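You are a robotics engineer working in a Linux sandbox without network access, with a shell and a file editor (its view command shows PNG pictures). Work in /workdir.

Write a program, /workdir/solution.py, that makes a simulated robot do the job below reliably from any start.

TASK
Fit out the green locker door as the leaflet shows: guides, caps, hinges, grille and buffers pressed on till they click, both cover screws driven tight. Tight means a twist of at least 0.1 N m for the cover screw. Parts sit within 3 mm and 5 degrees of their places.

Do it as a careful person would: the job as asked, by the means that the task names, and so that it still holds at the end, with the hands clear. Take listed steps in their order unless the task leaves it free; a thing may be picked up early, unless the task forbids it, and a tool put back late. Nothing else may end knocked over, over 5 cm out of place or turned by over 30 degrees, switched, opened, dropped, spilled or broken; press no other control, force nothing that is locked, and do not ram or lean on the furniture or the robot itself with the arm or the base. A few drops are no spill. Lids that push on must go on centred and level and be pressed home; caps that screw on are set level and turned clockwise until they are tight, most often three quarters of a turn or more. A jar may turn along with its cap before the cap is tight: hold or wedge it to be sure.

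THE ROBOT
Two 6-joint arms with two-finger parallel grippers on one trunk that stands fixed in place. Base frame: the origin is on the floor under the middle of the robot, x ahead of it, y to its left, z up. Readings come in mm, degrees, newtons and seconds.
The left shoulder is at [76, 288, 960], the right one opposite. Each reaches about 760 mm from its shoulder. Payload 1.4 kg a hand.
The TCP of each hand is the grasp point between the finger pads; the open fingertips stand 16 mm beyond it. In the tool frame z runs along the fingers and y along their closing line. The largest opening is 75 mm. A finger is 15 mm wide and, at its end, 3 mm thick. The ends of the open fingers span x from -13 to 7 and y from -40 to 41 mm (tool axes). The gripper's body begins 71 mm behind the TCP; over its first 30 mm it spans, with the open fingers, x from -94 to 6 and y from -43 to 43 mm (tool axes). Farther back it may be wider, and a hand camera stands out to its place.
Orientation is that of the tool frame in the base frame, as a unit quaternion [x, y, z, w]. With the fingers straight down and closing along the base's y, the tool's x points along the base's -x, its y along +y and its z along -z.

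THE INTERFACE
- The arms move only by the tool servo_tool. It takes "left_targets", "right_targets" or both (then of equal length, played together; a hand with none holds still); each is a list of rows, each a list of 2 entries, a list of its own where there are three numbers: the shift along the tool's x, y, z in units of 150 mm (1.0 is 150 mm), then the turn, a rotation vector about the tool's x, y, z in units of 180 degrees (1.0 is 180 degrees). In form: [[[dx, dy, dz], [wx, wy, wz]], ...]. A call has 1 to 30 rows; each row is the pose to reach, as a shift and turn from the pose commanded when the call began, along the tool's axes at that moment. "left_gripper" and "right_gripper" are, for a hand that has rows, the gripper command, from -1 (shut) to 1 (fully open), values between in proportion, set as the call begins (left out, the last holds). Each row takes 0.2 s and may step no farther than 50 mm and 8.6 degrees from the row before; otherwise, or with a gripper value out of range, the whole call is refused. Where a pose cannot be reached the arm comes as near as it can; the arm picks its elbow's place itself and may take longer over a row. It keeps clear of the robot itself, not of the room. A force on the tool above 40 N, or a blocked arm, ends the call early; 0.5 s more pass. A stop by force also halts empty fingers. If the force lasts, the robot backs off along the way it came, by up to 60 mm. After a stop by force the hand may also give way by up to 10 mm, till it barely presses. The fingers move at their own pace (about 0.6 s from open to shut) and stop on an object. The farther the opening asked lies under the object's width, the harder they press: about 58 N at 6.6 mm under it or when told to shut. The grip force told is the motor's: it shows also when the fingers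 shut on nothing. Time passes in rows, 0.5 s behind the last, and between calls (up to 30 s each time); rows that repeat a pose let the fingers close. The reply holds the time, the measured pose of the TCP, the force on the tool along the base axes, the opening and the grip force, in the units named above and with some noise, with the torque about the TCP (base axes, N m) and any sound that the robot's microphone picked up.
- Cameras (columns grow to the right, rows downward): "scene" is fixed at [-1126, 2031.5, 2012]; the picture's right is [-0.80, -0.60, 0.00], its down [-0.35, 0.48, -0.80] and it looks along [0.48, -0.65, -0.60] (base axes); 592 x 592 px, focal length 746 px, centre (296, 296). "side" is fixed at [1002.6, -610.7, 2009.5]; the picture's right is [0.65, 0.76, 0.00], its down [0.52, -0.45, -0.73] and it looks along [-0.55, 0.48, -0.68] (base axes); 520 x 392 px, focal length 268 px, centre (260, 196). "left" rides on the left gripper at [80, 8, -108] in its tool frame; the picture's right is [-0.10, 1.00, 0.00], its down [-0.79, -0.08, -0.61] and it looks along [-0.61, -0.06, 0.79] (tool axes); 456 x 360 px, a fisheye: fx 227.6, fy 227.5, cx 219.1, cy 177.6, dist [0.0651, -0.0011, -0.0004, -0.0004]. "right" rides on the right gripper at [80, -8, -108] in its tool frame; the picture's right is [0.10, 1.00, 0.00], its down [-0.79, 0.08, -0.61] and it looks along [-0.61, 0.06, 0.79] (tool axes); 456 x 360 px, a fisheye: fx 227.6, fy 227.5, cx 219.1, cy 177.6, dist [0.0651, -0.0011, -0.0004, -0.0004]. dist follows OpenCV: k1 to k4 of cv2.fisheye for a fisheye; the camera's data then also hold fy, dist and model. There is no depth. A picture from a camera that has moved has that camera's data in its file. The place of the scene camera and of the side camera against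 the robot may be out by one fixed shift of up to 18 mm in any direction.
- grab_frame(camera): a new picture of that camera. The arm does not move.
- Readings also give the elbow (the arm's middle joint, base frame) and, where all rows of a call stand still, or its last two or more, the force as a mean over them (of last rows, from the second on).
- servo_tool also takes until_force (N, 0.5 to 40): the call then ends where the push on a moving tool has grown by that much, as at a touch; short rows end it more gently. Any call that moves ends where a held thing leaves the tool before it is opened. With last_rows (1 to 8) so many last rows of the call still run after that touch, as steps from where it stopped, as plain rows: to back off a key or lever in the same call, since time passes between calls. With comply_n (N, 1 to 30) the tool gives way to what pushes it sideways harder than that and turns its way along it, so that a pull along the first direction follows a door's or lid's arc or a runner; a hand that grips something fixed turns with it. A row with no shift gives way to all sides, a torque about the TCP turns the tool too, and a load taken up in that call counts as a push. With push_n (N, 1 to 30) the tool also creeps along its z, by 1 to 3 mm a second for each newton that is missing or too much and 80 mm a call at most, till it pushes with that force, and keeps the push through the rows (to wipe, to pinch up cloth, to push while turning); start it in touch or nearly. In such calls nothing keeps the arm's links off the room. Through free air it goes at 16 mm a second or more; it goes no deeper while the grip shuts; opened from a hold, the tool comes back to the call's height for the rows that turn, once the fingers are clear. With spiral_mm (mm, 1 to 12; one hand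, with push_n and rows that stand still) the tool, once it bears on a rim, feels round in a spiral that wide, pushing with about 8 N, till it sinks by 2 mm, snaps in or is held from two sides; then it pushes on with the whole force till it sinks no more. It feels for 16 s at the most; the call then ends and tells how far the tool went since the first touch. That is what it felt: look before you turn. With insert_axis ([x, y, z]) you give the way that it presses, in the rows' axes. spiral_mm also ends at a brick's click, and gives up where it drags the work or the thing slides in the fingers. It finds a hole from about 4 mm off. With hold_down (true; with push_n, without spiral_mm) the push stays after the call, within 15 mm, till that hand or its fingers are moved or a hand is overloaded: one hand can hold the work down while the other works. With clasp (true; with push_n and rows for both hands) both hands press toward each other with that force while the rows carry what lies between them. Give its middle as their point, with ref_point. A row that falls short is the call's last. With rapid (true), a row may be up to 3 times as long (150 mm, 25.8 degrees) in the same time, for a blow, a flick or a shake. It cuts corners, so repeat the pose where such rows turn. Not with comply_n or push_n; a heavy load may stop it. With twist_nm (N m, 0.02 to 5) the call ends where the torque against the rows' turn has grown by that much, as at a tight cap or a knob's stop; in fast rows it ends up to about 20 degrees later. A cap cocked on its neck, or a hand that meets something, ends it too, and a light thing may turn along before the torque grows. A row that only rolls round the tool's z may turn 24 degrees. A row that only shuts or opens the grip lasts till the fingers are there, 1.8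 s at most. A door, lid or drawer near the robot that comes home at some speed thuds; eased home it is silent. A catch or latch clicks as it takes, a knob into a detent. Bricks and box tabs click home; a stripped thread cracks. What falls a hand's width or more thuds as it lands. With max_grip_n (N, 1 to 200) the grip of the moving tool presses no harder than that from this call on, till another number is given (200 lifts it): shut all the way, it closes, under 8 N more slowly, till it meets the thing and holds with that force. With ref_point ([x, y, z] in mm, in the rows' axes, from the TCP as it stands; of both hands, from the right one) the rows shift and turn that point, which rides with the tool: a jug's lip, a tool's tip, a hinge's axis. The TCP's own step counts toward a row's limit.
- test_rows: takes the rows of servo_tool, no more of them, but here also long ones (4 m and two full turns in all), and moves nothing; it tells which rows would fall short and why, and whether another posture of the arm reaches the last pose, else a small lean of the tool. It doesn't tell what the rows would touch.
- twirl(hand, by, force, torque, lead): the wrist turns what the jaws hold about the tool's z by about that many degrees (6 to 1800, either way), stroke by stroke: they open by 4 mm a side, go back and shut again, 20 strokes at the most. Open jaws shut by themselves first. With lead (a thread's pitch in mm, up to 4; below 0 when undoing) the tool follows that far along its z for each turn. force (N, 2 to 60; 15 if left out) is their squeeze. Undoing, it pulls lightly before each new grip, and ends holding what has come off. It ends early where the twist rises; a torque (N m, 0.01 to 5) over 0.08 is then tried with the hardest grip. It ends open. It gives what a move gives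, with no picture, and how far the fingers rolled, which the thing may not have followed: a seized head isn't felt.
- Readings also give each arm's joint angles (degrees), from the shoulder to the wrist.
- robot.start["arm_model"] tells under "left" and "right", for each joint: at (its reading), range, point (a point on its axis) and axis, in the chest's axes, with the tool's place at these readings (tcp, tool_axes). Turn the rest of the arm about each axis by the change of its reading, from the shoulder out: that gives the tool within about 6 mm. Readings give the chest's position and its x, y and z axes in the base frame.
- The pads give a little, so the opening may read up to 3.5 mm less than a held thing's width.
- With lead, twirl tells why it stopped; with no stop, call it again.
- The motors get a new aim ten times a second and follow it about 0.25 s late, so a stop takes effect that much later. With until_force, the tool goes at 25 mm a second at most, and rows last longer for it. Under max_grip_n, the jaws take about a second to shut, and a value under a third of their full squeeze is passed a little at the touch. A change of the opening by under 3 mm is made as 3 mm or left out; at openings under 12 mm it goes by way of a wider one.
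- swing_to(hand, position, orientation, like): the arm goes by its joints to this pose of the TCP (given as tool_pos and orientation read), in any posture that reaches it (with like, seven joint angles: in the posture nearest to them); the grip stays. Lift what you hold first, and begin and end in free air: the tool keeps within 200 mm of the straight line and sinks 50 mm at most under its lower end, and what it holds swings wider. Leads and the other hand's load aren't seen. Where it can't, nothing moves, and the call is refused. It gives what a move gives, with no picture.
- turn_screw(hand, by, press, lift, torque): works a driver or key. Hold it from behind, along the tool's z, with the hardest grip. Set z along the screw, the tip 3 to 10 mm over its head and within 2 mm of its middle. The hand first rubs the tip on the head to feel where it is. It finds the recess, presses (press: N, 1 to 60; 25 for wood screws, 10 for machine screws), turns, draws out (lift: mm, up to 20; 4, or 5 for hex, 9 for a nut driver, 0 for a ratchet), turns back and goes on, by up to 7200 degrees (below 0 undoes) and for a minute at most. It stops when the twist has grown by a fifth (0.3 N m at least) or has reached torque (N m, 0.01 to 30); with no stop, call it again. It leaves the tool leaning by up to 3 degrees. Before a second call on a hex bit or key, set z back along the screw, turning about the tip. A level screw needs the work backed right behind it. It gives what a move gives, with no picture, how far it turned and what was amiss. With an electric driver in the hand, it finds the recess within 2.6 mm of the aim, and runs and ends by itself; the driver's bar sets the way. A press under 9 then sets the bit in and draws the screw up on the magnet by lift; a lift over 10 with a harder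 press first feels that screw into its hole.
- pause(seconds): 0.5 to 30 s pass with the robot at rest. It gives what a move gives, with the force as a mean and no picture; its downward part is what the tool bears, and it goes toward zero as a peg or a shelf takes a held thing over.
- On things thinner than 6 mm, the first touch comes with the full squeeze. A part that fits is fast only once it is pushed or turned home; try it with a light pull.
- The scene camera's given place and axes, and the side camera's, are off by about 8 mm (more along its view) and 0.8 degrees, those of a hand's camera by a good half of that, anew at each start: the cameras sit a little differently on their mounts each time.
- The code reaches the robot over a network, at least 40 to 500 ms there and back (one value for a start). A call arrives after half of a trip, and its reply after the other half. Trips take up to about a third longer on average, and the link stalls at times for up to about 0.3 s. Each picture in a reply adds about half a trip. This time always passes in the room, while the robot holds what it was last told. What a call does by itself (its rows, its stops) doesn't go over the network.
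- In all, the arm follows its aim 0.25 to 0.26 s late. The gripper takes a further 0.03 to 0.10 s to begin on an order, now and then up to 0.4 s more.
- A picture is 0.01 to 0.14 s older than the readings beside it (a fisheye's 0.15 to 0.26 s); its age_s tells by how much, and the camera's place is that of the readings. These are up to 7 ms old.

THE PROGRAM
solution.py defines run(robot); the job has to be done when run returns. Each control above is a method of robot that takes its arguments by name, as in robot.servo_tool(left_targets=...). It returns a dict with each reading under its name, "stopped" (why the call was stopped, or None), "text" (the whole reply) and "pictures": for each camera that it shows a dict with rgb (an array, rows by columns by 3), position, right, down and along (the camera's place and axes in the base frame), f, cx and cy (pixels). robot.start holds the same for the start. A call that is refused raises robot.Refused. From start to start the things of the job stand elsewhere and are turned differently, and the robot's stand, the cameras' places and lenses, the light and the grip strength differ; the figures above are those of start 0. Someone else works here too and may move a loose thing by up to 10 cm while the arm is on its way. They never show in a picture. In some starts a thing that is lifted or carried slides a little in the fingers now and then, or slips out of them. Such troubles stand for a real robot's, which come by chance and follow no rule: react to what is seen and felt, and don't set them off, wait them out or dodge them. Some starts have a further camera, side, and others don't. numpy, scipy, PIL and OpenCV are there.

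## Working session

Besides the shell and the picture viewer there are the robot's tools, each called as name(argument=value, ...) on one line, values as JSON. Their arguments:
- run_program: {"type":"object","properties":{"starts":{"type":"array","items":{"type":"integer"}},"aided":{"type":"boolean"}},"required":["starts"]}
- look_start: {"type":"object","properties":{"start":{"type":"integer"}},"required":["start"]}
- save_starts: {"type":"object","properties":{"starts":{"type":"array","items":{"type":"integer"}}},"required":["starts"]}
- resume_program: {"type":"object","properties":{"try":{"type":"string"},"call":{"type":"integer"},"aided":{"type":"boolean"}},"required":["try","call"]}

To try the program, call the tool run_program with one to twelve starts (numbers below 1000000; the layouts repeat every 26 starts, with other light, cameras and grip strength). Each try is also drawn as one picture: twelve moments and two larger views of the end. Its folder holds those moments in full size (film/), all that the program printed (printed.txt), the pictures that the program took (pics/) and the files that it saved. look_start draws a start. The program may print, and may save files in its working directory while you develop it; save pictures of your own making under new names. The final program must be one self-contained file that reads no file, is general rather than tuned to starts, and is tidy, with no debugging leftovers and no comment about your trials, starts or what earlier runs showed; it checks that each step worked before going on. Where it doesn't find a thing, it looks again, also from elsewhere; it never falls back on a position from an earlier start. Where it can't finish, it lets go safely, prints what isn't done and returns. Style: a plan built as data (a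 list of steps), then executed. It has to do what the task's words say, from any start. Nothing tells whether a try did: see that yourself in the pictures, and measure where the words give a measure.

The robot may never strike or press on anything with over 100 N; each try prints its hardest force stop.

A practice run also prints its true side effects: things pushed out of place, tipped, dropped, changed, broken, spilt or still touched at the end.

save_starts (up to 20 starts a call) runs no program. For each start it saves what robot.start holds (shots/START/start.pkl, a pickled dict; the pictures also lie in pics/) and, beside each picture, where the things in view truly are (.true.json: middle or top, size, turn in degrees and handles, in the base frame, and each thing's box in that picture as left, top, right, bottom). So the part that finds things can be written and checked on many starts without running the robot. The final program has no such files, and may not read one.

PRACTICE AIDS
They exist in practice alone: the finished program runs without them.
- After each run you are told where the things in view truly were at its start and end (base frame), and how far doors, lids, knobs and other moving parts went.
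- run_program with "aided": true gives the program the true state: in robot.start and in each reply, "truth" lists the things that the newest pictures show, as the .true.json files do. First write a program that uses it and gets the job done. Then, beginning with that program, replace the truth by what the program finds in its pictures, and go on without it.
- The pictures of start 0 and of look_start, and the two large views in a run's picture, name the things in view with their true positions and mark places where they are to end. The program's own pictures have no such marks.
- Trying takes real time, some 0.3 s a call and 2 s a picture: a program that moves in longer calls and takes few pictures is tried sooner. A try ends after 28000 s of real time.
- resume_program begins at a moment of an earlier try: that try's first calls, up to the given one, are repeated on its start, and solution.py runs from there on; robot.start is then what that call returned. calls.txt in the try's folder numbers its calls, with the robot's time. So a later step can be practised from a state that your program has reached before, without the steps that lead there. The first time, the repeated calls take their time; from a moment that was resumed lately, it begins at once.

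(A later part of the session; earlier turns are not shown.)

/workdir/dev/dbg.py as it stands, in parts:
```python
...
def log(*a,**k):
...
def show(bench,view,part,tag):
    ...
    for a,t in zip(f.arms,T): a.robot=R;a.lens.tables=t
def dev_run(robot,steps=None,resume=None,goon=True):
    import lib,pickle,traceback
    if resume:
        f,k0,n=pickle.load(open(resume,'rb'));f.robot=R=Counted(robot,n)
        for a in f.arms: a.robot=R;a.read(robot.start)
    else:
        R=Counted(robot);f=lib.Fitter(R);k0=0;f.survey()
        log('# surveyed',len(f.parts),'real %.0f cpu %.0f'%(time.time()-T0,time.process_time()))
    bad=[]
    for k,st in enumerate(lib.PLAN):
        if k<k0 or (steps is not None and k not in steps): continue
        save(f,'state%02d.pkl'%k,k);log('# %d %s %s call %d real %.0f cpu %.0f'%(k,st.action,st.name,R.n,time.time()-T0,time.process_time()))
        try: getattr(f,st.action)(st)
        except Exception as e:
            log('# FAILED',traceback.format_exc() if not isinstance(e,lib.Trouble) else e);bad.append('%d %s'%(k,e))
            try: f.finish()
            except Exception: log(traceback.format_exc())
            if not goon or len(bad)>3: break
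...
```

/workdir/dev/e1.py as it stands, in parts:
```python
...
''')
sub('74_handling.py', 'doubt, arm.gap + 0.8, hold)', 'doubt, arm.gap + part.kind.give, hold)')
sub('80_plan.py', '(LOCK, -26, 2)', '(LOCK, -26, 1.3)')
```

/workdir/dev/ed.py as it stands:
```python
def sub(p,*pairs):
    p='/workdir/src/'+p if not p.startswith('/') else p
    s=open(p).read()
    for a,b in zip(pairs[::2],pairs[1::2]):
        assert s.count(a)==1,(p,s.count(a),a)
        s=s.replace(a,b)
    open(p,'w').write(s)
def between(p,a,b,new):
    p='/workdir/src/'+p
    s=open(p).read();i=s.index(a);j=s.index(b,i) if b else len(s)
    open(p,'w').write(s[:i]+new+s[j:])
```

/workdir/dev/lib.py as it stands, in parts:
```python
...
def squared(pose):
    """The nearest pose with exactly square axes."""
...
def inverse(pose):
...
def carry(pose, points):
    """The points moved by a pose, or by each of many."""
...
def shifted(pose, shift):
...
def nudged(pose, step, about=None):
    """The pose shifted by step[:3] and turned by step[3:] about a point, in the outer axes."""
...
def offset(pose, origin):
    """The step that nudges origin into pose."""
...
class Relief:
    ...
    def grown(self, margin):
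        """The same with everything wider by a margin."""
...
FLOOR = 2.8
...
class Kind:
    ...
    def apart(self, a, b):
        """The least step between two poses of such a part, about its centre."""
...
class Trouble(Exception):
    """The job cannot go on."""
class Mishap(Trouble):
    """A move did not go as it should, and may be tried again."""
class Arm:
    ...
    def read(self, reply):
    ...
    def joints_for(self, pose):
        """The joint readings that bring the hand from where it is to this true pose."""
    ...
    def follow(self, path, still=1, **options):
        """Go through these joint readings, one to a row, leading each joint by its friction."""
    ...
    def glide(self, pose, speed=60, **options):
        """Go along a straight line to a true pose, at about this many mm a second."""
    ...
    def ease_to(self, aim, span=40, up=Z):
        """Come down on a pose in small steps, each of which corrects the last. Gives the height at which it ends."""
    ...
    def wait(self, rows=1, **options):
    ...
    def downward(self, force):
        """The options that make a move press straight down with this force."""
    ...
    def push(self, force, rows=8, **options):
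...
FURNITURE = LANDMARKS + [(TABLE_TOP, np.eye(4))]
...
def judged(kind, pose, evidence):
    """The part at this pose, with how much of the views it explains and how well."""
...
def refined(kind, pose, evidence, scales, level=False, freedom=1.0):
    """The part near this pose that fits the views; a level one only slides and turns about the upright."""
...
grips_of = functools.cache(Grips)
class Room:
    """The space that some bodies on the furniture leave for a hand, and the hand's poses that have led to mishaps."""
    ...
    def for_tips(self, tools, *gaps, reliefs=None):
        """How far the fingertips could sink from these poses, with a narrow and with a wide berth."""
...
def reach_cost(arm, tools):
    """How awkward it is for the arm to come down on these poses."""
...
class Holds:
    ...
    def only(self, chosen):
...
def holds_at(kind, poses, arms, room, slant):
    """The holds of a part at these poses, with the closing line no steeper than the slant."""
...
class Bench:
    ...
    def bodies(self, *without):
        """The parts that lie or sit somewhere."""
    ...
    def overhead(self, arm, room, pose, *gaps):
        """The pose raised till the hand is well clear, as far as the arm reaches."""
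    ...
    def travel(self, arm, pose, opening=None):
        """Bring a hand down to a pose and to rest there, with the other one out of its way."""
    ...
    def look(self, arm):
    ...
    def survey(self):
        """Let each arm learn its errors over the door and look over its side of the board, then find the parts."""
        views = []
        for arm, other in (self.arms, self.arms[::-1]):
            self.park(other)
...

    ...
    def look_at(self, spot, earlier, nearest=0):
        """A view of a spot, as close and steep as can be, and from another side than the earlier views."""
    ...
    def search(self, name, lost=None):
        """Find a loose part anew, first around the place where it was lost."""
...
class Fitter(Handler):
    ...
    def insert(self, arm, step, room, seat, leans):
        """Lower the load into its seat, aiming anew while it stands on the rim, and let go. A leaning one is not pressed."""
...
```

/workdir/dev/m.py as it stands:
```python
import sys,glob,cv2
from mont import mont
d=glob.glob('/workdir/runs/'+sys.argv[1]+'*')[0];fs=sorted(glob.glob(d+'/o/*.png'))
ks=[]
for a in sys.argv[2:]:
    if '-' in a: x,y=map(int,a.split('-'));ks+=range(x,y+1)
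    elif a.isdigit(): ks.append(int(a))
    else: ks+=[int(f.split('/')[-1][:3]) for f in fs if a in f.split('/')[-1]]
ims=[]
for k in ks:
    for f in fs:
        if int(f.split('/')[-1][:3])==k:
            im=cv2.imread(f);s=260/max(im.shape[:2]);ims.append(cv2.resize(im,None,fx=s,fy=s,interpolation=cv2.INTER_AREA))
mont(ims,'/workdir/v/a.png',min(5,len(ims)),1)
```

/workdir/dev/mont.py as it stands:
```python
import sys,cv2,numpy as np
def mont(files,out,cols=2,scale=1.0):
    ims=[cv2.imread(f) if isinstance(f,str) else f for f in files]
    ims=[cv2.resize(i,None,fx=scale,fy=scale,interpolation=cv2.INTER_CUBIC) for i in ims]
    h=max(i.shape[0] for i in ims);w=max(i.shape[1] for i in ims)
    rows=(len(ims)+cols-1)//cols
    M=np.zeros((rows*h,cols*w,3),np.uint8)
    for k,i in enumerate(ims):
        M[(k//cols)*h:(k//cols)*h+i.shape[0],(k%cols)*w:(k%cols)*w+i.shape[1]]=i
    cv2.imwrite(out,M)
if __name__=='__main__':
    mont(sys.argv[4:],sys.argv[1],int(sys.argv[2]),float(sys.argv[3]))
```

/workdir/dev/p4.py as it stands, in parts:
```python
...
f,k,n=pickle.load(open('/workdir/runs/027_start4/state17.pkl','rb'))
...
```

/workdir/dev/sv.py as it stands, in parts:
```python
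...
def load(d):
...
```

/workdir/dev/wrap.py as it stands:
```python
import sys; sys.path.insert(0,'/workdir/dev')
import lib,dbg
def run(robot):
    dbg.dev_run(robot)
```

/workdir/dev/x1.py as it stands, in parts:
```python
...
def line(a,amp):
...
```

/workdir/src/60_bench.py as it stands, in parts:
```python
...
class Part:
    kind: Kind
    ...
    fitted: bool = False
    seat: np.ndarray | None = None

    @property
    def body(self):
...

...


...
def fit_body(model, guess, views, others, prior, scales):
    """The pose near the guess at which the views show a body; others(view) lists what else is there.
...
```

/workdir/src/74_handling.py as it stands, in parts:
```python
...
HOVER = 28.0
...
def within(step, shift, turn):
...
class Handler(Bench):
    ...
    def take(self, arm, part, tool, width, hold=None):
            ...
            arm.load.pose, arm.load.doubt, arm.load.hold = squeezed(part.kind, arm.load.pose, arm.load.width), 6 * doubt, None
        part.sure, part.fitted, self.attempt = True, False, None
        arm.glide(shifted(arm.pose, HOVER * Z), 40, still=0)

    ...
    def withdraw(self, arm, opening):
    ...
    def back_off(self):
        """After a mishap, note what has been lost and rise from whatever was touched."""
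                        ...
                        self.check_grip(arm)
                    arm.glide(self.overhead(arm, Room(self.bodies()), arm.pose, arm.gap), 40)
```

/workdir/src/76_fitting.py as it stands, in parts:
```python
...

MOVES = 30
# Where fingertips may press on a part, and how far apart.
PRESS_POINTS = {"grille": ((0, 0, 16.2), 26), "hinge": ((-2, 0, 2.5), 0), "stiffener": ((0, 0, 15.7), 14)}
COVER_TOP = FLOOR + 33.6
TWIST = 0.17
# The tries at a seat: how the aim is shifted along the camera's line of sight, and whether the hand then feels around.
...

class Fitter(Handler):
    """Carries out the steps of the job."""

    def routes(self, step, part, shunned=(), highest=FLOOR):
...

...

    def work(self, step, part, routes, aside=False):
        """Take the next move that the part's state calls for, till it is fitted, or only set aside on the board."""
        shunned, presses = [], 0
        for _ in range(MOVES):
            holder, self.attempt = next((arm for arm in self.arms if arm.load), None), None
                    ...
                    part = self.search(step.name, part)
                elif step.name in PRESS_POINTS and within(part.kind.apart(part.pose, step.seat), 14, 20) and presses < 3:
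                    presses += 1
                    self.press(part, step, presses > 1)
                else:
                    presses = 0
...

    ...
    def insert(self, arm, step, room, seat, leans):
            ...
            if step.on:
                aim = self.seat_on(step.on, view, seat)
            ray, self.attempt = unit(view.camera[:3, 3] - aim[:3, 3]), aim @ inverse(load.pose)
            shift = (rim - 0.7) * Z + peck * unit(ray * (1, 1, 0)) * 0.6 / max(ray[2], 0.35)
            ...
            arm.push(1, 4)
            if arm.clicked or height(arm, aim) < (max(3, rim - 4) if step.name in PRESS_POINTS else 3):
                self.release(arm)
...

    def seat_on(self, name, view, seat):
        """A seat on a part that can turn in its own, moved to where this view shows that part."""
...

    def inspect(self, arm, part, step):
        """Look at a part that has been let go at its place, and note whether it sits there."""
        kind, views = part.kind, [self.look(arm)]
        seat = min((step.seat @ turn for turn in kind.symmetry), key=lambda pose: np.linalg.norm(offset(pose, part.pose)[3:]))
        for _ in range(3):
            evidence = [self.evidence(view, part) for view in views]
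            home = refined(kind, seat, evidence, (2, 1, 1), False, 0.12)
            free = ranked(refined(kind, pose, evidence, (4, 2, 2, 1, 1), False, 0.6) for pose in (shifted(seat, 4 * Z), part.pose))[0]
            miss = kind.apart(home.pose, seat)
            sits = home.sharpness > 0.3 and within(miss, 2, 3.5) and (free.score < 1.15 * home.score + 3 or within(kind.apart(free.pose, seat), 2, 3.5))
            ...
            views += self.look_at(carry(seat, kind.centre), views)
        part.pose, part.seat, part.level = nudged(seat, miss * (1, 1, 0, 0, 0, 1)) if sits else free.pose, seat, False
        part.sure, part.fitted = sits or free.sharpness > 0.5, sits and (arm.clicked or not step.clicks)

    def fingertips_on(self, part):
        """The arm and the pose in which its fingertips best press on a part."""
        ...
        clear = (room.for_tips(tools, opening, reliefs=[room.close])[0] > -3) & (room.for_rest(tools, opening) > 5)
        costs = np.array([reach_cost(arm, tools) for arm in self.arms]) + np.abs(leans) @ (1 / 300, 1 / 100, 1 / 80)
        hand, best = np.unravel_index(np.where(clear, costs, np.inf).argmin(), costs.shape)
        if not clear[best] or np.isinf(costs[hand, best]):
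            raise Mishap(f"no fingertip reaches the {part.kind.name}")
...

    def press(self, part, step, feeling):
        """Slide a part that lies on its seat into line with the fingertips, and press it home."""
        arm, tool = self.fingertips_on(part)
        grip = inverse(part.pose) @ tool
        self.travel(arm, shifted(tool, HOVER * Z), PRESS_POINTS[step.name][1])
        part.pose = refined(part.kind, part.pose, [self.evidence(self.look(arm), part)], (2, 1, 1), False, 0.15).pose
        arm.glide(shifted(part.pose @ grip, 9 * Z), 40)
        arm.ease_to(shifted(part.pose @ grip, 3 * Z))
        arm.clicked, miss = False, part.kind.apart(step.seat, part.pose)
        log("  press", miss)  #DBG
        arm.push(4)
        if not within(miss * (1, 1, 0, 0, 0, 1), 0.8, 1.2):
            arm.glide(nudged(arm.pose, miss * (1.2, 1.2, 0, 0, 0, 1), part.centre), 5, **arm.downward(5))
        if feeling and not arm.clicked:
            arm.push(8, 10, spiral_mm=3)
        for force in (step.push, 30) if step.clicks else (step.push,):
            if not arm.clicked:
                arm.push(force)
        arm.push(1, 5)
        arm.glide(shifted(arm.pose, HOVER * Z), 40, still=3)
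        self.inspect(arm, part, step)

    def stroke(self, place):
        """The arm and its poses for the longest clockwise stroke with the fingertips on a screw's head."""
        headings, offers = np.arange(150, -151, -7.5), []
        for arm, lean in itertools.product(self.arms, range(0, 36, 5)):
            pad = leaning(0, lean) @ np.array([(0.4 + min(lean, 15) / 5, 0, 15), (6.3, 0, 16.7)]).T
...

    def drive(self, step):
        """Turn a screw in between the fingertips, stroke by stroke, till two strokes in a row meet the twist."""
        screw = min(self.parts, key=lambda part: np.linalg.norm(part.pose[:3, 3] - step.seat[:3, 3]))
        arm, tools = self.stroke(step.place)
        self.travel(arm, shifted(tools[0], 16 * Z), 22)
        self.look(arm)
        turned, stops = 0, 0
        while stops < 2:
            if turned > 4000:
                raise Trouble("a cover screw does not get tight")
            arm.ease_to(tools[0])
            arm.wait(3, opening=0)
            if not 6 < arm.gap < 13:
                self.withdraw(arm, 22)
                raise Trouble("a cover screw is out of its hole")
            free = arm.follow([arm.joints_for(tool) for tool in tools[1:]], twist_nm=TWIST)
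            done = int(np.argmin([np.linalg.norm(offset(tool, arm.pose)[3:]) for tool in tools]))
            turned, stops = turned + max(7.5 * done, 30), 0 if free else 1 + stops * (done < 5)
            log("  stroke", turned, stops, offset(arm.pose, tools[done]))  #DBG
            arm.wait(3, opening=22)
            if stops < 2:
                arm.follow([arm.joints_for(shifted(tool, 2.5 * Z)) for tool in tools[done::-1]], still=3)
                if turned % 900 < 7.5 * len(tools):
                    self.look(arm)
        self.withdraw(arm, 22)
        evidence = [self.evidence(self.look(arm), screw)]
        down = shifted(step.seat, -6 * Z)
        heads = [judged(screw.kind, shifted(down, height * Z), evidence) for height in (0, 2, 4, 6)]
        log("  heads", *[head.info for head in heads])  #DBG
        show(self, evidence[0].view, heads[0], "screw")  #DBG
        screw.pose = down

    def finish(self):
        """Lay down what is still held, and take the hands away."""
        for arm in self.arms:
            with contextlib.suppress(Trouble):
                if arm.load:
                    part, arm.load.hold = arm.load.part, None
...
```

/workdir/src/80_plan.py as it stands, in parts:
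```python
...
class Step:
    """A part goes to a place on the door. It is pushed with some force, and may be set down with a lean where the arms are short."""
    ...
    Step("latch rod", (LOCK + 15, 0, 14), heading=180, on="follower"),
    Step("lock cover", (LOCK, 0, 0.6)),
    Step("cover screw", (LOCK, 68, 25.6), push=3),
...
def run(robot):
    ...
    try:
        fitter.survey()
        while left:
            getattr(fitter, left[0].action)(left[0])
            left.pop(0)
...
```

```bash
cd /workdir; for s in 9 8 4 7; do echo "== $s"; X='look|eased|^    [a-z ]* \[|inhand|recheck|found' W=120 sh dev/t.sh 027_start$s 14 15 | head -32; done
```

```text
== 9

# 14 fit grille call 968 real 1496 cpu 248
 fetch 0.9 [131.9 -332.6 8.2] r p0 pad3 pitch39 sl0 p71
 deliver 0 [76. 0. 2.8] p72
1966.1 r 10 {5.0} [75.3 -8.2 26.2] F [-11.5 -3.9 6.9] g34.7 
 height [-1. 0.8 0. 0.5 0.6 0.3]
1968.5 r 8 {25.0} [74.1 -7.6 20. ] F [-2.7 -7.2 25.3] g34.7 heard: snap
1970.0 r 4 {1.0} [75.4 -7.4 25. ] F [11.2 -0.4 2.8] g34.7 
 inspect True True 174/0.60/1.94 [0. -0.2 0.2 -0.1 0.1 0.5] 192/0.46/2.06 [0.2 -2.5 1.4 -0.2 -0.2 0.5] p73
# 15 fit hinge call 995 real 1526 cpu 250== 8

# 14 fit grille call 837 real 1437 cpu 170
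 fetch 1.9 [65. -334.6 7.8] r p0 pad3 pitch49 sl0 p55
 deliver 2 [76. -0. 5.3] p56
1975.1 r 10 {5.0} [74.2 -5. 26.5] F [-12.3 -4.3 8.6] g34.9 
 height [1.1 5.3 0.9 2.7 -0.1 0.7]
1976.8 r 4 {1.0} [74.5 -4.8 27. ] F [-6.4 -1.6 4.1] g34.9 
 height [1.4 5.6 1.4 2.8 -0.1 0.8]
 inspect False False 16/0.01/0.25 [-0.5 0.5 1. -0.5 -0.3 1. ] 107/0.29/1.58 [1.2 0.6 5.8 3.9 -9.1 0.3] p57
 inspect False False 265/0.74/1.18 [0.5 3.1 0.9 -0.4 -1.4 0.4] 382/0.85/1.70 [1.1 4.2 5.1 4.1 -9. 0.4] p58
 inspect False False 317/0.57/0.79 [0.5 2.9 0.2 0.2 0.2 0.4] 746/0.90/1.79 [1.2 4.2 5.5 4.1 -10.1 0.5] p59
 press [-0.8 -4. -5.3 -3.9 9.6 -0.4]
2022.9 r 8 {4.0} [74.5 4.6 40.2] F [-10.7 -4.9 7.4] g26.2 
2025.6 r 8 {5.0} [75.9 3.6 39.1] F [-5.6 -0.7 7. ] g26.2 
2028.2 r 8 {25.0} [83.8 3.7 34.9] F [-14. -2.4 26.2] g26.2 
2031.0 r 8 {30.0} [82.3 2.6 28.3] F [-13.4 -1. 30.2] g26.2 
2033.0 r 5 {1.0} [82.4 3.7 40.2] F [-8.2 -4. 3. ] g26.2 
 inspect False False -10/-0.11/0.02 [0.5 0.4 0.4 -0.8 -1.2 0.9] 22/0.24/0.04 [1. 3.7 4.7 3.1 -15. -1.9] p60
 inspect False False 42/-0.05/0.27 [-0.5 0.1 0.9 -1.3 -2.1 -0.3] 104/0.20/0.34 [1.6 4.4 4.8 4.1 -15.3 -0.1] p61
 inspect False False 4/-0.15/0.15 [-0.4 -0.2 0.8 -0.4 -2.1 -0.1] 135/0.16/0.29 [1.9 4.3 5.1 3.8 -17.5 -0.2] p62
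 fetch inf [89. 4.4 15.2] 
 rough [(2.0), (2.1), (2.2)] p63
 deliver None None
 any place 1.5 p64
2140.2 r 7 {2.0} [35.2 -311.7 29.9] F [1.6 0.1 5.3] g35.5 
 fetch 1.7 [35.7 -314.1 7.7] r p0 pad2 pitch-15 sl0 p65
 deliver 3 [76. 0. 6.5] p66
 MISHAP the grille sits badly in the fingers
 deliver None None
 any place 1.6 p67
2203.3 r 7 {2.0} [-27.1 -320.5 21. ] F [5.8 -0.6 7.1] g35.0 
 fetch 1.7 [-29.2 -323.6 7.7] r p0 pad2 pitch-15 sl0 p68
== 4

# 14 fit grille call 950 real 1547 cpu 198
 fetch inf [139.5 -346.7 7.5] 
 rough [(2.3), (2.3), (2.3)] p70
 deliver None None
 any place 1.5 p71
1793.9 r 7 {2.0} [-147.6 -335. 25.2] F [-0.1 0.9 1. ] g35.8 
 fetch 1.5 [-145. -346.3 7.7] r p0 pad2 pitch0 sl0 p72
 deliver 3 [76. 0. 6.5] p73
1828.4 r 10 {5.0} [71.9 0.8 29.1] F [1.8 0.6 7.4] g34.8 
 height [1.2 1.1 -0.3 1. -1.2 -0. ]
1829.8 r 4 {1.0} [72. 0.9 28.9] F [10.1 1.6 4.7] g34.8 
 height [1.3 1.2 -0.5 1. -1.2 -0. ]
 inspect True False 291/1.13/1.97 [0.2 -1.4 0.5 0.8 -1.1 0.2] 334/1.09/2.39 [-0.6 -0.1 3.4 0.8 -1.3 0.2] p74
 press [-0.8 0.2 -0.7 0.2 0.8 0.2]
1848.7 r 8 {4.0} [73.1 -0.7 36.9] F [-10.4 -4.1 5.7] g25.9 
1849.7 r 2 {5.0} [73.4 0.1 37.1] F [7.4 2.3 5.2] g25.9 
1851.9 r 8 {25.0} [72.8 0.2 31.2] F [-8.5 -1.9 27.8] g25.9 heard: snap
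1853.5 r 5 {1.0} [75.2 1.8 36.9] F [-7.6 -2. 0.1] g25.9 
 inspect True True 252/1.03/2.04 [0. -0.1 0.1 -0.2 -0.6 -0.2] 269/0.97/2.22 [-1.8 -0.2 1.5 -0.1 -0.5 -0.1] p75
# 15 fit hinge call 1011 real 1619 cpu 213== 7

# 14 fit grille call 816 real 1338 cpu 199
 fetch 2.6 [59.3 -321.8 7.6] r p0 pad3 pitch50 sl0 p55
 deliver 4 [76. -0. 7.7] p56
1686.9 r 10 {5.0} [68.7 -7.1 28.9] F [-8.6 -5.2 8.7] g34.9 
 height [-1.5 2.4 0.6 1.5 0.3 0.8]
1688.4 r 4 {1.0} [68.8 -7. 29.4] F [-11.4 -5.8 5.1] g34.9 
 height [-1.4 2.5 1.1 1.5 0.3 0.8]
 inspect True False 124/0.42/1.65 [0.3 0.5 1.1 0.1 -0.4 -0.2] 132/0.37/1.75 [0.1 -1.9 1.9 0.1 -0.5 -0.2] p57
 press [-1.3 0. -0.9 0.1 1. 0.4]
1716.9 l 8 {4.0} [70.7 1.8 35.6] F [1.1 -2.3 6.9] g26.6 
1718.4 l 4 {5.0} [71.7 0.5 35.1] F [-0.5 -0.4 7. ] g26.6 
1720.8 l 8 {25.0} [72.6 1.2 29.7] F [-12.3 2. 25.8] g26.2 heard: snap
1722.5 l 5 {1.0} [73.5 -1. 34.6] F [-7.9 4.1 1.1] g26.6 
 inspect True True 184/0.80/1.71 [-0.1 0. -0. -0.1 -0.3 -0.1] 188/0.76/1.77 [-1.5 0. 0.7 -0.2 -0.4 0. ] p58
# 15 fit hinge call 865 real 1400 cpu 211
```

```bash
cd /workdir/dev; cat > e2.py <<'EOF'
from ed import sub, between
sub('60_bench.py','''    seat: np.ndarray | None = None
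''','''    seat: np.ndarray | None = None
    host: "Part | None" = None
''')
sub('74_handling.py','part.sure, part.fitted, self.attempt = True, False, None','part.sure, part.fitted, part.host, self.attempt = True, False, None, None',
'''                    arm.glide(self.overhead(arm, Room(self.bodies()), arm.pose, arm.gap), 40)
''','''                    arm.glide(self.overhead(arm, Room(self.bodies()), arm.pose, arm.gap), 40)

    def persist(self, action, *arguments):
        """Do something, and begin it again after a mishap."""
        for _ in range(3):
            try:
                return action(*arguments)
            except Mishap as mishap:
                log("  MISHAP", mishap)  #DBG
                self.back_off()
        return action(*arguments)

    @contextlib.contextmanager
    def pinching(self, arm, width, opening):
        """Shut the fingers on a fixed thing of about this width, and open them again whatever happens."""
        try:
            arm.wait(3, opening=0)
            if abs(arm.gap + 0.8 - width) > 3:
                raise Mishap("the fingers did not meet what they were shut on")
            yield
        finally:
            arm.wait(3, opening=opening)
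''')
sub('76_fitting.py',
'''class Fitter(Handler):
    """Carries out the steps of the job."""
''','''def riding(seat, host):
    """A seat on a part that can turn in its own, moved along with that part."""
    return shifted(seat, (carry(host.pose @ inverse(host.seat), seat[:3, 3]) - seat[:3, 3]) * (1, 1, 0))


class Fitter(Handler):
    """Carries out the steps of the job."""

    def named(self, name):
        return next(part for part in self.parts if part.kind.name == name)
''',
'''14, 20) and presses < 3:
                    presses += 1
                    self.press(part, step, presses > 1)
''','''14, 20) and presses < 4:
                    presses += 1
                    self.press(part, step, presses > 2)
''',
'''                aim = self.seat_on(step.on, view, seat)
''','''                aim = riding(seat, self.track(self.named(step.on), [view]))
''',
'''< (max(3, rim - 4) if step.name in PRESS_POINTS else 3):''','''< (3 if step.clicks and step.name not in PRESS_POINTS else max(3, rim - 4)):''',
'''part.pose)[3:]))
        for _ in range(3):
''','''part.pose)[3:]))
        part.seat, part.host, released = seat, step.on and self.named(step.on), part.pose
        if part.host:
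            seat = riding(seat, self.track(part.host, views))
        for _ in range(3):
''',
'(shifted(seat, 4 * Z), part.pose))[0]','(shifted(seat, 4 * Z), released))[0]',
'''        part.pose, part.seat, part.level = nudged(seat, miss * (1, 1, 0, 0, 0, 1)) if sits else free.pose, seat, False
''','''        part.pose, part.host = (nudged(seat, miss * (1, 1, 0, 0, 0, 1)), part.host) if sits else (free.pose, None)
''',
'''        part.sure, part.fitted = sits or free.sharpness > 0.5, sits and (arm.clicked or not step.clicks)
''','''        part.sure, part.fitted, part.level = sits or free.sharpness > 0.5, sits and (arm.clicked or not step.clicks), False

    def square(self, step):
        """Take the follower by its square and turn it back, if hooking the rods on has turned it."""
        part = self.named(step.name)
        for _ in range(5):
            views = self.look_at(part.centre, [])
            views += self.look_at(part.centre, views)
            turn = offset(part.seat, self.track(part, views).pose) * (0, 0, 0, 0, 0, 1)
            if abs(turn[5]) < 2:
                return
            room = Room(self.bodies(part))
            holds, widths = holds_at(part.kind, [part.pose], self.arms, room, 10), grips_of(part.kind).widths
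            holds = holds.only(widths[holds.holds % len(widths)] == SQUARE)
            if not len(holds.costs):
                break
            arm, tool = self.arms[holds.holds[holds.costs.argmin()] // len(widths)], squared(holds.tools[holds.costs.argmin()])
            self.travel(arm, shifted(tool, HOVER * Z), SQUARE + 8)
            self.look(arm)
            arm.glide(shifted(tool, 7 * Z), 40)
            arm.ease_to(tool)
            with self.pinching(arm, SQUARE, SQUARE + 8):
                arm.glide(nudged(arm.pose, turn, part.centre), 20, still=2)
            part.pose = nudged(part.pose, turn)
            arm.glide(shifted(arm.pose, HOVER * Z), 40)
        raise Trouble("the follower stays turned")
''',
'''COVER_TOP = FLOOR + 33.6
''','''SQUARE, SCREW_HEAD, THREAD = 8, 10.5, 6
COVER_TOP = FLOOR + 33.6
''',
'''        costs = np.array([reach_cost(arm, tools) for arm in self.arms]) + np.abs(leans) @ (1 / 300, 1 / 100, 1 / 80)
''','''        costs = np.array([reach_cost(arm, tools) for arm in self.arms]) + np.abs(leans) @ (1 / 300, 1 / 100, 1 / 80)
        costs += 0.4 * sum(tips < -3 for tips in room.for_tips(tools, opening, reliefs=[room.tight, room.exact.grown(3), room.loose]))
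''')
between('76_fitting.py','    def seat_on(','    def inspect(','''    def track(self, host, views):
        """Find how far a part has turned in its seat, and take along those that are hooked on it."""
        loads = [(arm.load.part.kind.model, arm.pose @ arm.load.pose) for arm in self.arms if arm.load]
        for scales in ((), (4, 2), (2, 1), (1, 1)):
            others = FURNITURE + self.bodies(host) + loads
            host.pose = fit_body(host.kind.model, host.pose, views, lambda _: others, np.array([0.2, 0.2, 0.02, 0.02, 0.02, 5]), scales)
            for part in self.parts:
                if part.host is host:
                    part.pose = riding(part.seat, host)
        log("  host", offset(host.pose, host.seat))  #DBG
        [show(self, view, host, "host") for view in views]  #DBG
        return host

''')
between('76_fitting.py','    def press(self','    def stroke(','''    def press(self, part, step, feeling):
        """Slide a part that lies on its seat into line with the fingertips, and press it home if it was nearly in line."""
        arm, tool = self.fingertips_on(part)
        grip = inverse(part.pose) @ tool
        self.travel(arm, shifted(tool, HOVER * Z), PRESS_POINTS[step.name][1])
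        part.pose = refined(part.kind, part.pose, [self.evidence(self.look(arm), part)], (2, 1, 1), False, 0.15).pose
        arm.glide(shifted(part.pose @ grip, 9 * Z), 40)
        arm.ease_to(shifted(part.pose @ grip, 3 * Z))
        arm.clicked, miss = False, part.kind.apart(step.seat, part.pose) * LEVEL
        log("  press", part.kind.apart(step.seat, part.pose))  #DBG
        arm.push(4)
        aim = nudged(arm.pose, 1.1 * miss, part.centre)
        for _ in range(3):
            if not within(offset(aim, arm.pose) * LEVEL, 0.9, 1.5):
                arm.glide(nudged(arm.pose, offset(aim, arm.pose) * LEVEL), 5, **arm.downward(5))
        part.pose = nudged(part.pose, miss / 2, part.centre)
        if feeling and not arm.clicked:
            arm.push(8, 10, spiral_mm=3)
        for force in (step.push, 30) if step.clicks else (step.push,):
            if within(miss, 2.5, 4) and not arm.clicked:
                arm.push(force)
        arm.push(1, 5)
        arm.glide(shifted(arm.pose, HOVER * Z), 40, still=3)
        self.inspect(arm, part, step)

''')
between('76_fitting.py','    def drive(self','    def finish(','''    def drive(self, step):
        """Turn a screw in between the fingertips, stroke by stroke, till two strokes in a row meet the twist."""
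        screw = min((part for part in self.parts if part.seat is not None), key=lambda part: np.linalg.norm(part.seat[:3, 3] - step.seat[:3, 3]))
        arm, tools = self.stroke(step.place)
        self.travel(arm, shifted(tools[0], 16 * Z), 22)
        if self.head_height(arm, screw) is None:
            self.work(step, self.search(step.name, screw))
            raise Mishap("a cover screw was out of its hole")
        turned, stops = 0, 0
        while stops < 2:
            if turned > 400 * THREAD + 1000:
                raise Mishap("a cover screw does not get tight")
            arm.ease_to(tools[0])
            with self.pinching(arm, SCREW_HEAD, 22):
                free = arm.follow([arm.joints_for(tool) for tool in tools[1:]], twist_nm=TWIST)
                done = int(np.argmin([np.linalg.norm(offset(tool, arm.pose)[3:]) for tool in tools]))
            turned, stops = turned + max(7.5 * done, 30), 0 if free else 1 + stops * (done < 5)
            log("  stroke", turned, stops, offset(arm.pose, tools[done]))  #DBG
            if stops < 2:
                arm.follow([arm.joints_for(shifted(tool, 2.5 * Z)) for tool in tools[done::-1]], still=3)
                if turned % 900 < 7.5 * len(tools):
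                    self.look(arm)
        self.withdraw(arm, 22)
        if self.head_height(arm, screw) != 0 and turned < 330 * THREAD:
            raise Mishap("a cover screw is stuck before it is home")

    def head_height(self, arm, screw):
        """Look how much of a screw's thread is still out. None if the screw is not seen in its hole."""
        evidence = [self.evidence(self.look(arm), screw)]
        heads = {height: judged(screw.kind, shifted(screw.seat, (height - THREAD) * Z), evidence) for height in range(0, THREAD + 1, 2)}
        height = max(heads, key=lambda height: heads[height].score)
        log("  heads", *[head.info for head in heads.values()])  #DBG
        show(self, evidence[0].view, heads[height], "screw")  #DBG
        screw.pose = heads[height].pose
        return height if heads[height].score > 0 else None

''')
sub('76_fitting.py','miss * (1, 1, 0, 0, 0, 1)), part.host)','miss * LEVEL), part.host)',
 'MOVES = 30\n','MOVES = 30\nLEVEL = np.array([1, 1, 0, 0, 0, 1])\n',
 '''    def work(self, step, part, routes, aside=False):''','''    def work(self, step, part, routes=None, aside=False):''',
 '''        shunned, presses = [], 0
''','''        routes, shunned, presses = routes or self.routes(step, part), [], 0
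''')
sub('80_plan.py','''    Step("lock cover",''','''    Step("follower", action="square"),
    Step("lock cover",''',
'''        fitter.survey()
''','''        fitter.persist(fitter.survey)
''','getattr(fitter, left[0].action)(left[0])','fitter.persist(getattr(fitter, left[0].action), left[0])')
sub('/workdir/dev/dbg.py','try: getattr(f,st.action)(st)','try: f.persist(getattr(f,st.action),st)')
EOF
python e2.py; python build.py; grep -h heads ../runs/027*/trace.txt; cat p4.py | head -20
```

```text
  heads 9/0.70/0.89 7/0.60/0.56 5/0.46/0.44 3/0.24/0.33
  heads 10/0.58/0.94 8/0.46/0.64 6/0.26/0.49 4/0.02/0.42
  heads 6/0.17/0.70 4/0.11/0.41 2/-0.04/0.28 2/-0.31/0.26
  heads 11/0.81/1.17 8/0.81/0.62 7/0.46/0.59 4/0.13/0.40
  heads 8/0.50/0.86 3/0.37/0.34 3/0.17/0.35 1/-0.12/0.27
  heads 9/0.42/0.80 5/0.36/0.44 4/0.12/0.38 3/-0.12/0.35
  heads 11/0.27/0.94 7/0.19/0.64 5/-0.00/0.50 2/-0.20/0.33
  heads 11/0.43/1.35 8/0.30/0.84 4/0.06/0.51 3/-0.12/0.37
from lib import *
import dbg,pickle,sys,glob
dbg.LOG=sys.stdout
f,k,n=pickle.load(open('/workdir/runs/027_start4/state17.pkl','rb'))
for st in PLAN[15:17]:
  p=min(f.parts,key=lambda p:np.linalg.norm(p.pose[:3,3]-st.seat[:3,3]))
  for d in ((0,0,0,0,0,0),(.2,.1,.4,0,2,0),(-.2,-.3,.2,0,-.4,.7)):
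    p.pose=nudged(st.seat,np.array(d,float),carry(st.seat,p.kind.centre))
    a,T=f.fingertips_on(p);R=Room(f.bodies())
    print(st.place[1],a.hand,T[:3,3],'z',T[:3,2].round(2).tolist(),'x',T[:3,0].round(2).tolist(),'margin %.1f'%a.reach(T)[1],R.for_tips(T,0,reliefs=[R.close,R.exact]),R.for_rest(T,0))
```

```bash
cd /workdir/dev; cat > e3.py <<'EOF'
from ed import sub, between
sub('76_fitting.py','''        if self.head_height(arm, screw) is None:
''','''        if self.head_height(arm, screw) is None and not screw.sure:
''','''            arm.ease_to(tools[0])
            with self.pinching(arm, SCREW_HEAD, 22):
''','''            arm.ease_to(tools[0])
            screw.sure = False
            with self.pinching(arm, SCREW_HEAD, 22):
                screw.sure = True
''','heads[height].score > 0 else','heads[height].score > 2 else')
sub('70_survey.py','''        views = []
        for arm, other in''','''        self.parts, views = [], []
        for arm, other in''')
sub('/workdir/dev/dbg.py','resume=None,goon=True):','resume=None,goon=True,patch=None):','''a.read(robot.start)
''','''a.read(robot.start)
        if patch: k0=patch(f) or k0
''')
EOF
python e3.py; python build.py; cat > ../solution.py <<'EOF'
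import sys; sys.path.insert(0,'/workdir/dev')
import lib,dbg
def patch(f):
    for p in f.parts:
        if p.kind.name=='latch rod': p.host=f.named('follower')
def run(robot):
    dbg.dev_run(robot,[9],'/workdir/runs/027_start9/state09.pkl',patch=patch)
EOF
for s in 8 4 7; do grep -E '^# (9|20) ' ../runs/027_start$s/trace.txt; done
```

```text
# 9 fit lock cover call 468 real 715 cpu 151
# 20 fit buffer call 1325 real 2070 cpu 244
# 9 fit lock cover call 567 real 793 cpu 172
# 20 fit buffer call 1282 real 2026 cpu 245
# 9 fit lock cover call 391 real 636 cpu 171
# 20 fit buffer call 1296 real 1991 cpu 284
```

resume_program(try="027_start9", call=571)

```text
start 9: the program ran to its end; ended at 1168 s after 26 calls; force stops 0; side effects: none; picture: runs/031_start9/film.png
truly, at the start (base frame, mm): lock case middle [345.0, 225.0, 757.0], turned -90.0 degrees; latch follower middle [420.0, 205.0, 766.0], turned -90.0 degrees; profile barrel middle [490.0, 205.0, 765.0], turned -90.0 degrees; dead bolt middle [652.0, 257.0, 747.0], turned -4.0 degrees; flat latch rod middle [490.0, 325.0, 766.0], turned 0.0 degrees; flat latch rod middle [490.0, 375.0, 766.0], turned 0.0 degrees; green lock cover middle [390.0, -355.0, 768.0], turned 0.0 degrees; door stiffener middle [323.0, -20.0, 760.0], turned -90.0 degrees; rod guide middle [578.0, 420.0, 754.0], turned 113.0 degrees; door buffer middle [600.0, -245.0, 759.0], turned 110.0 degrees; clip-on hinge middle [443.0, -230.0, 765.0], turned -15.0 degrees; cover screw middle [315.0, -285.0, 756.0], turned 149.0 degrees; rod guide middle [469.0, 287.0, 760.0], turned -122.0 degrees; push cap middle [547.0, -301.0, 761.0], turned -173.0 degrees; door buffer middle [621.0, -177.0, 759.0], turned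 29.0 degrees; clip-on hinge middle [529.0, -358.0, 765.0], turned 62.0 degrees
truly, at the end (base frame, mm): lock case middle [430.0, -21.0, 760.0], turned -89.0 degrees; latch follower middle [430.0, -21.0, 769.0], turned -90.0 degrees; profile barrel middle [431.0, 7.0, 768.0], turned -90.0 degrees; dead bolt middle [430.0, -46.0, 771.0], turned -89.0 degrees; flat latch rod middle [416.0, 65.0, 771.0], turned 90.0 degrees; flat latch rod middle [445.0, -107.0, 771.0], turned -90.0 degrees; green lock cover middle [390.0, -355.0, 768.0], turned 0.0 degrees; door stiffener middle [323.0, -20.0, 760.0], turned -90.0 degrees; rod guide middle [445.0, -156.0, 768.0], turned 89.0 degrees; push cap middle [333.0, -198.0, 760.0], turned -145.0 degrees; door buffer middle [601.0, -244.0, 759.0], turned 64.0 degrees; clip-on hinge middle [443.0, -230.0, 765.0], turned -15.0 degrees; cover screw middle [315.0, -284.0, 756.0], turned 101.0 degrees; rod guide middle [416.0, 114.0, 768.0], turned 90.0 degrees; push cap middle [547.0, -301.0, 761.0], turned -173.0 degrees; clip-on hinge middle [529.0, -359.0, 765.0], turned 62.0 degrees
failed: []
```

```bash
cd /workdir; cut -c1-150 runs/031_start9/trace.txt | grep -v -E 'way|pic' ; cd dev; python m.py 031_start9 1-8
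```

```text
# 9 square follower call 571 real 0 cpu 1
1107.3 r 1 {} [-39.5 -51.7  66.6] F [ 1.1  0.8 -3.3] Mz -0.02 gap 26.0 0.0  
1113.0 r 24 {'gripper': 1.0} [-64.7 -38.7  79.4] F [ 6.2  3.2 -2.3] Mz 0.0 gap 74.8 0.0  
1115.6 r 9 {'gripper': 1.0} [-53.7 -52.5  53.6] F [-2.6  0.   2.7] Mz -0.01 gap 74.8 0.0  
1117.5 r 6 {'gripper': 1.0} [-54.5 -54.7  41.1] F [-1.5  0.   2.9] Mz -0.05 gap 74.8 0.1  
   look [-1.2  0.5  0.   0.1  0.1  0. ] ok 0.81
1122.3 r 16 {'gripper': 1.0} [-48.1 -14.5  73. ] F [-6.7 -7.3  0.8] Mz 0.0 gap 74.8 0.0  
   look [ 0.6  0.  -0.   0.1 -0.1  0.1] ok 0.77
  host [ 0.6  0.   0.   0.   0.  -9.3]
1128.5 r 15 {'gripper': -0.57} [-53.3   1.3  63.5] F [-3.9 -2.9  0.3] Mz -0.06 gap 15.6 0.1  
   look [-0.5 -0.  -0.1 -0.   0.  -0. ] ok 0.75
1131.2 r 6 {} [-56.   -0.7  42.9] F [-6.5 -3.7  1.9] Mz -0.06 gap 15.6 0.1  
1132.1 r 1 {} [-54.2   0.7  41.1] F [-7.7 -6.4  1.4] Mz -0.07 gap 15.6 0.0  
1133.0 r 1 {} [-57.3  -1.4  37.1] F [ 8.2  4.7 -1.6] Mz -0.01 gap 15.6 0.1  
1134.0 r 1 {} [-55.8  -0.4  36.9] F [ 8.1  5.3 -1.2] Mz 0.0 gap 15.6 0.1  
1134.9 r 1 {} [-54.7   0.3  37.9] F [-2.1 -1.5 -1.9] Mz -0.01 gap 15.6 0.0  
1135.8 r 1 {} [-54.7   0.4  37.2] F [ 4.6  4.1 -1.1] Mz 0.01 gap 15.6 0.1  
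   eased [ 0.6  0.2  1.   0.1 -0.1  0.2] 
1137.3 r 3 {'gripper': -1.0} [-54.8   0.4  37.2] F [2.1 1.5 0.6] Mz -0.01 gap 6.9 51.1  
1140.3 r 11 {} [-55.4  -0.2  39.4] F [-2.2 -2.5  0.1] Mz -0.1 gap 6.9 51.1  
1141.8 r 3 {'gripper': -0.57} [-55.5  -0.3  39.4] F [-7.3 -6.   0.6] Mz -0.05 gap 15.9 0.1  
1143.9 r 7 {} [-55.7  -0.4  66.5] F [ 0.6 -0.2 -3.6] Mz -0.04 gap 15.9 0.1  
1148.8 r 20 {'gripper': 1.0} [-54.  -54.3  60.8] F [-2.  -0.5  2.9] Mz 0.04 gap 75.0 0.0  
1150.8 r 6 {'gripper': 1.0} [-53.8 -53.9  40.7] F [-0.9  1.2  2.1] Mz -0.07 gap 75.0 0.1  
   look [-0.8  0.3 -0.1  0.   0.1  0. ] ok 0.80
1157.1 r 24 {'gripper': 1.0} [-87.  -37.8  87.1] F [-7.6 -3.9 -0.1] Mz -0.07 gap 75.0 0.0  
1161.4 r 18 {'gripper': 1.0} [-67.5  11.8  72.8] F [-9.3 -5.1 -0.4] Mz -0.03 gap 75.0 0.0  
   look [ 0.8  0.4  0.1  0.1 -0.2  0. ] ok 0.64
  host [-0.5 -0.2  0.   0.  -0.  -0.3]
1168.0 r 25 {} [-282.5 -421.6  229.2] F [ 4.7 -3.4  1.1] Mz 0.07 gap 75.0 0.1  
# end real 29 cpu 6
```

View /workdir/v/a.png

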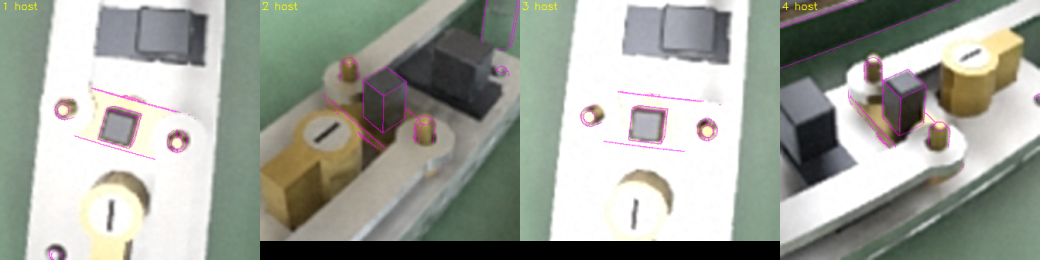

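```bash
cd /workdir; cp dev/wrap.py solution.py
```

```text
(no output)
```

run_program(starts=[78,79,97,99])

```text
start 78: the program ran to its end; ended at 2237 s after 1231 calls; force stops 0; side effects: none; picture: runs/032_start78/film.png
truly, at the start (base frame, mm): lock case middle [354.0, 146.0, 757.0], turned -13.0 degrees; latch follower middle [545.0, 84.0, 766.0], turned -88.0 degrees; profile barrel middle [482.0, 75.0, 765.0], turned -8.0 degrees; dead bolt middle [560.0, 127.0, 764.0], turned -110.0 degrees; flat latch rod middle [540.0, 225.0, 766.0], turned 0.0 degrees; flat latch rod middle [540.0, 275.0, 766.0], turned 0.0 degrees; green lock cover middle [349.0, -482.0, 762.0], turned -90.0 degrees; door stiffener middle [373.0, -120.0, 760.0], turned -90.0 degrees; rod guide middle [493.0, 329.0, 748.0], turned 72.0 degrees; clip-on hinge middle [334.0, -360.0, 765.0], turned -80.0 degrees; cover screw middle [390.0, -314.0, 756.0], turned -70.0 degrees; rod guide middle [435.0, 121.0, 760.0], turned 31.0 degrees; push cap middle [694.0, -366.0, 748.0], turned 84.0 degrees; door buffer middle [609.0, -318.0, 759.0], turned 138.0 degrees; clip-on hinge middle [487.0, -459.0, 765.0], turned 134.0 degrees; cover screw middle [416.0, -342.0, 756.0], turned -135.0 degrees
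truly, at the end (base frame, mm): lock case middle [481.0, -119.0, 760.0], turned -90.0 degrees; flat latch rod middle [496.0, -204.0, 771.0], turned -90.0 degrees; flat latch rod middle [467.0, -34.0, 771.0], turned 90.0 degrees; green lock cover middle [480.0, -119.0, 772.0], turned -90.0 degrees; door stiffener middle [558.0, -119.0, 763.0], turned 90.0 degrees; rod guide middle [496.0, -254.0, 768.0], turned -90.0 degrees; push cap middle [558.0, 23.0, 767.0], turned 30.0 degrees; door buffer middle [444.0, -16.0, 766.0], turned -7.0 degrees; clip-on hinge middle [616.0, -11.0, 768.0], turned -90.0 degrees; cover screw middle [481.0, -51.0, 783.0], turned 132.0 degrees; rod guide middle [466.0, 16.0, 768.0], turned -90.0 degrees; door buffer middle [444.0, -222.0, 766.0], turned 87.0 degrees; clip-on hinge middle [615.0, -227.0, 768.0], turned -90.0 degrees; vent grille middle [612.0, -119.0, 763.0], turned 90.0 degrees; amber screwdriver middle [518.0, -522.0, 772.0], turned 0.0 degrees
failed: []

start 79: the program ran to its end; ended at 2951 s after 1562 calls; force stops 0; side effects: none; picture: runs/032_start79/film.png
truly, at the start (base frame, mm): lock case middle [357.0, 257.0, 757.0], turned -150.0 degrees; latch follower middle [583.0, 472.0, 755.0], turned -149.0 degrees; profile barrel middle [455.0, 332.0, 765.0], turned -161.0 degrees; dead bolt middle [574.0, 245.0, 764.0], turned -168.0 degrees; flat latch rod middle [540.0, 375.0, 766.0], turned 0.0 degrees; flat latch rod middle [540.0, 425.0, 766.0], turned 0.0 degrees; green lock cover middle [440.0, -305.0, 768.0], turned 0.0 degrees; door stiffener middle [373.0, 30.0, 760.0], turned -90.0 degrees; rod guide middle [465.0, 482.0, 748.0], turned 4.0 degrees; push cap middle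 [580.0, -192.0, 761.0], turned -90.0 degrees; door buffer middle [674.0, -260.0, 759.0], turned 84.0 degrees; clip-on hinge middle [322.0, -182.0, 753.0], turned -87.0 degrees; cover screw middle [367.0, -151.0, 756.0], turned 109.0 degrees; rod guide middle [518.0, 271.0, 760.0], turned 116.0 degrees; push cap middle [700.0, -33.0, 748.0], turned -87.0 degrees; door buffer middle [618.0, -223.0, 759.0], turned -121.0 degrees
truly, at the end (base frame, mm): lock case middle [481.0, 29.0, 760.0], turned -90.0 degrees; flat latch rod middle [466.0, 114.0, 771.0], turned 90.0 degrees; flat latch rod middle [496.0, -56.0, 771.0], turned -90.0 degrees; green lock cover middle [480.0, 29.0, 772.0], turned 90.0 degrees; door stiffener middle [558.0, 29.0, 763.0], turned -90.0 degrees; rod guide middle [496.0, -106.0, 768.0], turned -89.0 degrees; push cap middle [558.0, 171.0, 767.0], turned -45.0 degrees; door buffer middle [444.0, -74.0, 766.0], turned -160.0 degrees; clip-on hinge middle [616.0, 137.0, 768.0], turned -90.0 degrees; rod guide middle [466.0, 164.0, 768.0], turned 90.0 degrees; push cap middle [558.0, -113.0, 767.0], turned -25.0 degrees; door buffer middle [444.0, 132.0, 766.0], turned 144.0 degrees; clip-on hinge middle [616.0, -79.0, 768.0], turned -90.0 degrees; cover screw middle [481.0, -39.0, 783.0], turned 120.0 degrees; vent grille middle [612.0, 29.0, 763.0], turned 90.0 degrees; amber screwdriver middle [518.0, -372.0, 772.0], turned 0.0 degrees
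failed: ['4 a dead bolt is nowhere to be seen']

start 97: the program ran to its end; ended at 6199 s after 2831 calls; force stops 10, the hardest at 99 N; side effects: none; picture: runs/032_start97/film.png
truly, at the start (base frame, mm): lock case middle [450.0, 149.0, 757.0], turned 177.0 degrees; latch follower middle [369.0, 230.0, 754.0], turned 154.0 degrees; profile barrel middle [597.0, 184.0, 765.0], turned -74.0 degrees; dead bolt middle [652.0, 215.0, 764.0], turned 102.0 degrees; flat latch rod middle [590.0, 275.0, 766.0], turned 0.0 degrees; flat latch rod middle [590.0, 325.0, 766.0], turned 0.0 degrees; green lock cover middle [439.0, -473.0, 768.0], turned 94.0 degrees; door stiffener middle [423.0, -70.0, 760.0], turned -90.0 degrees; rod guide middle [367.0, 78.0, 748.0], turned 136.0 degrees; push cap middle [605.0, -281.0, 761.0], turned 80.0 degrees; clip-on hinge middle [392.0, -303.0, 765.0], turned 7.0 degrees; cover screw middle [445.0, -258.0, 756.0], turned 58.0 degrees; rod guide middle [442.0, 301.0, 760.0], turned 130.0 degrees; push cap middle [643.0, -308.0, 761.0], turned -146.0 degrees; clip-on hinge middle [532.0, -386.0, 765.0], turned 33.0 degrees; cover screw middle [379.0, -273.0, 744.0], turned -177.0 degrees
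truly, at the end (base frame, mm): lock case middle [541.0, -72.0, 764.0], turned -94.0 degrees; flat latch rod middle [550.0, -156.0, 778.0], turned -95.0 degrees; flat latch rod middle [533.0, 14.0, 773.0], turned 86.0 degrees; green lock cover middle [541.0, -72.0, 776.0], turned 87.0 degrees; door stiffener middle [617.0, -78.0, 767.0], turned 85.0 degrees; rod guide middle [545.0, -207.0, 777.0], turned -95.0 degrees; push cap middle [629.0, 64.0, 767.0], turned -141.0 degrees; door buffer middle [496.0, -171.0, 773.0], turned -1.0 degrees; clip-on hinge middle [667.0, -190.0, 775.0], turned -95.0 degrees; rod guide middle [537.0, 64.0, 769.0], turned 86.0 degrees; push cap middle [607.0, -219.0, 775.0], turned -83.0 degrees; door buffer middle [512.0, 34.0, 768.0], turned 1.0 degrees; clip-on hinge middle [684.0, 25.0, 770.0], turned -94.0 degrees; cover screw middle [536.0, -139.0, 789.0], turned 18.0 degrees; vent grille middle [437.0, -425.0, 760.0], turned 68.0 degrees; amber screwdriver middle [579.0, -531.0, 756.0], turned -58.0 degrees
failed: ['12 a cover screw is nowhere to be seen', '15 the grille does not go home']

start 99: the program ran to its end; ended at 2894 s after 1460 calls; force stops 0; side effects: none; picture: runs/032_start99/film.png
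truly, at the start (base frame, mm): lock case middle [375.0, 41.0, 757.0], turned -91.0 degrees; latch follower middle [534.0, 120.0, 766.0], turned -76.0 degrees; profile barrel middle [533.0, 276.0, 753.0], turned -125.0 degrees; dead bolt middle [683.0, 77.0, 761.0], turned 111.0 degrees; flat latch rod middle [540.0, 175.0, 766.0], turned 0.0 degrees; flat latch rod middle [540.0, 225.0, 766.0], turned 0.0 degrees; green lock cover middle [440.0, -505.0, 768.0], turned 0.0 degrees; door stiffener middle [384.0, -198.0, 760.0], turned -92.0 degrees; rod guide middle [437.0, 53.0, 760.0], turned -89.0 degrees; push cap middle [580.0, -392.0, 761.0], turned -90.0 degrees; door buffer middle [598.0, -486.0, 759.0], turned 57.0 degrees; clip-on hinge middle [461.0, -420.0, 765.0], turned 73.0 degrees; cover screw middle [323.0, -371.0, 749.0], turned -55.0 degrees; rod guide middle [406.0, 153.0, 760.0], turned 69.0 degrees; push cap middle [635.0, -474.0, 761.0], turned 3.0 degrees; door buffer middle [668.0, -369.0, 759.0], turned -26.0 degrees
truly, at the end (base frame, mm): lock case middle [481.0, -170.0, 760.0], turned -91.0 degrees; flat latch rod middle [496.0, -256.0, 771.0], turned -90.0 degrees; flat latch rod middle [466.0, -86.0, 771.0], turned 90.0 degrees; green lock cover middle [481.0, -171.0, 772.0], turned -91.0 degrees; door stiffener middle [558.0, -170.0, 763.0], turned 90.0 degrees; rod guide middle [496.0, -305.0, 768.0], turned -91.0 degrees; push cap middle [558.0, -312.0, 767.0], turned -62.0 degrees; door buffer middle [444.0, -67.0, 766.0], turned 178.0 degrees; clip-on hinge middle [615.0, -278.0, 768.0], turned -90.0 degrees; cover screw middle [409.0, 129.0, 756.0], turned 170.0 degrees; rod guide middle [466.0, -35.0, 768.0], turned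 91.0 degrees; push cap middle [558.0, -28.0, 767.0], turned 91.0 degrees; clip-on hinge middle [615.0, -62.0, 768.0], turned -89.0 degrees; vent grille middle [612.0, -170.0, 763.0], turned -90.0 degrees; amber screwdriver middle [518.0, -572.0, 772.0], turned 0.0 degrees
failed: ['12 the cover screw does not go home', '14 a cover screw is nowhere to be seen']
```

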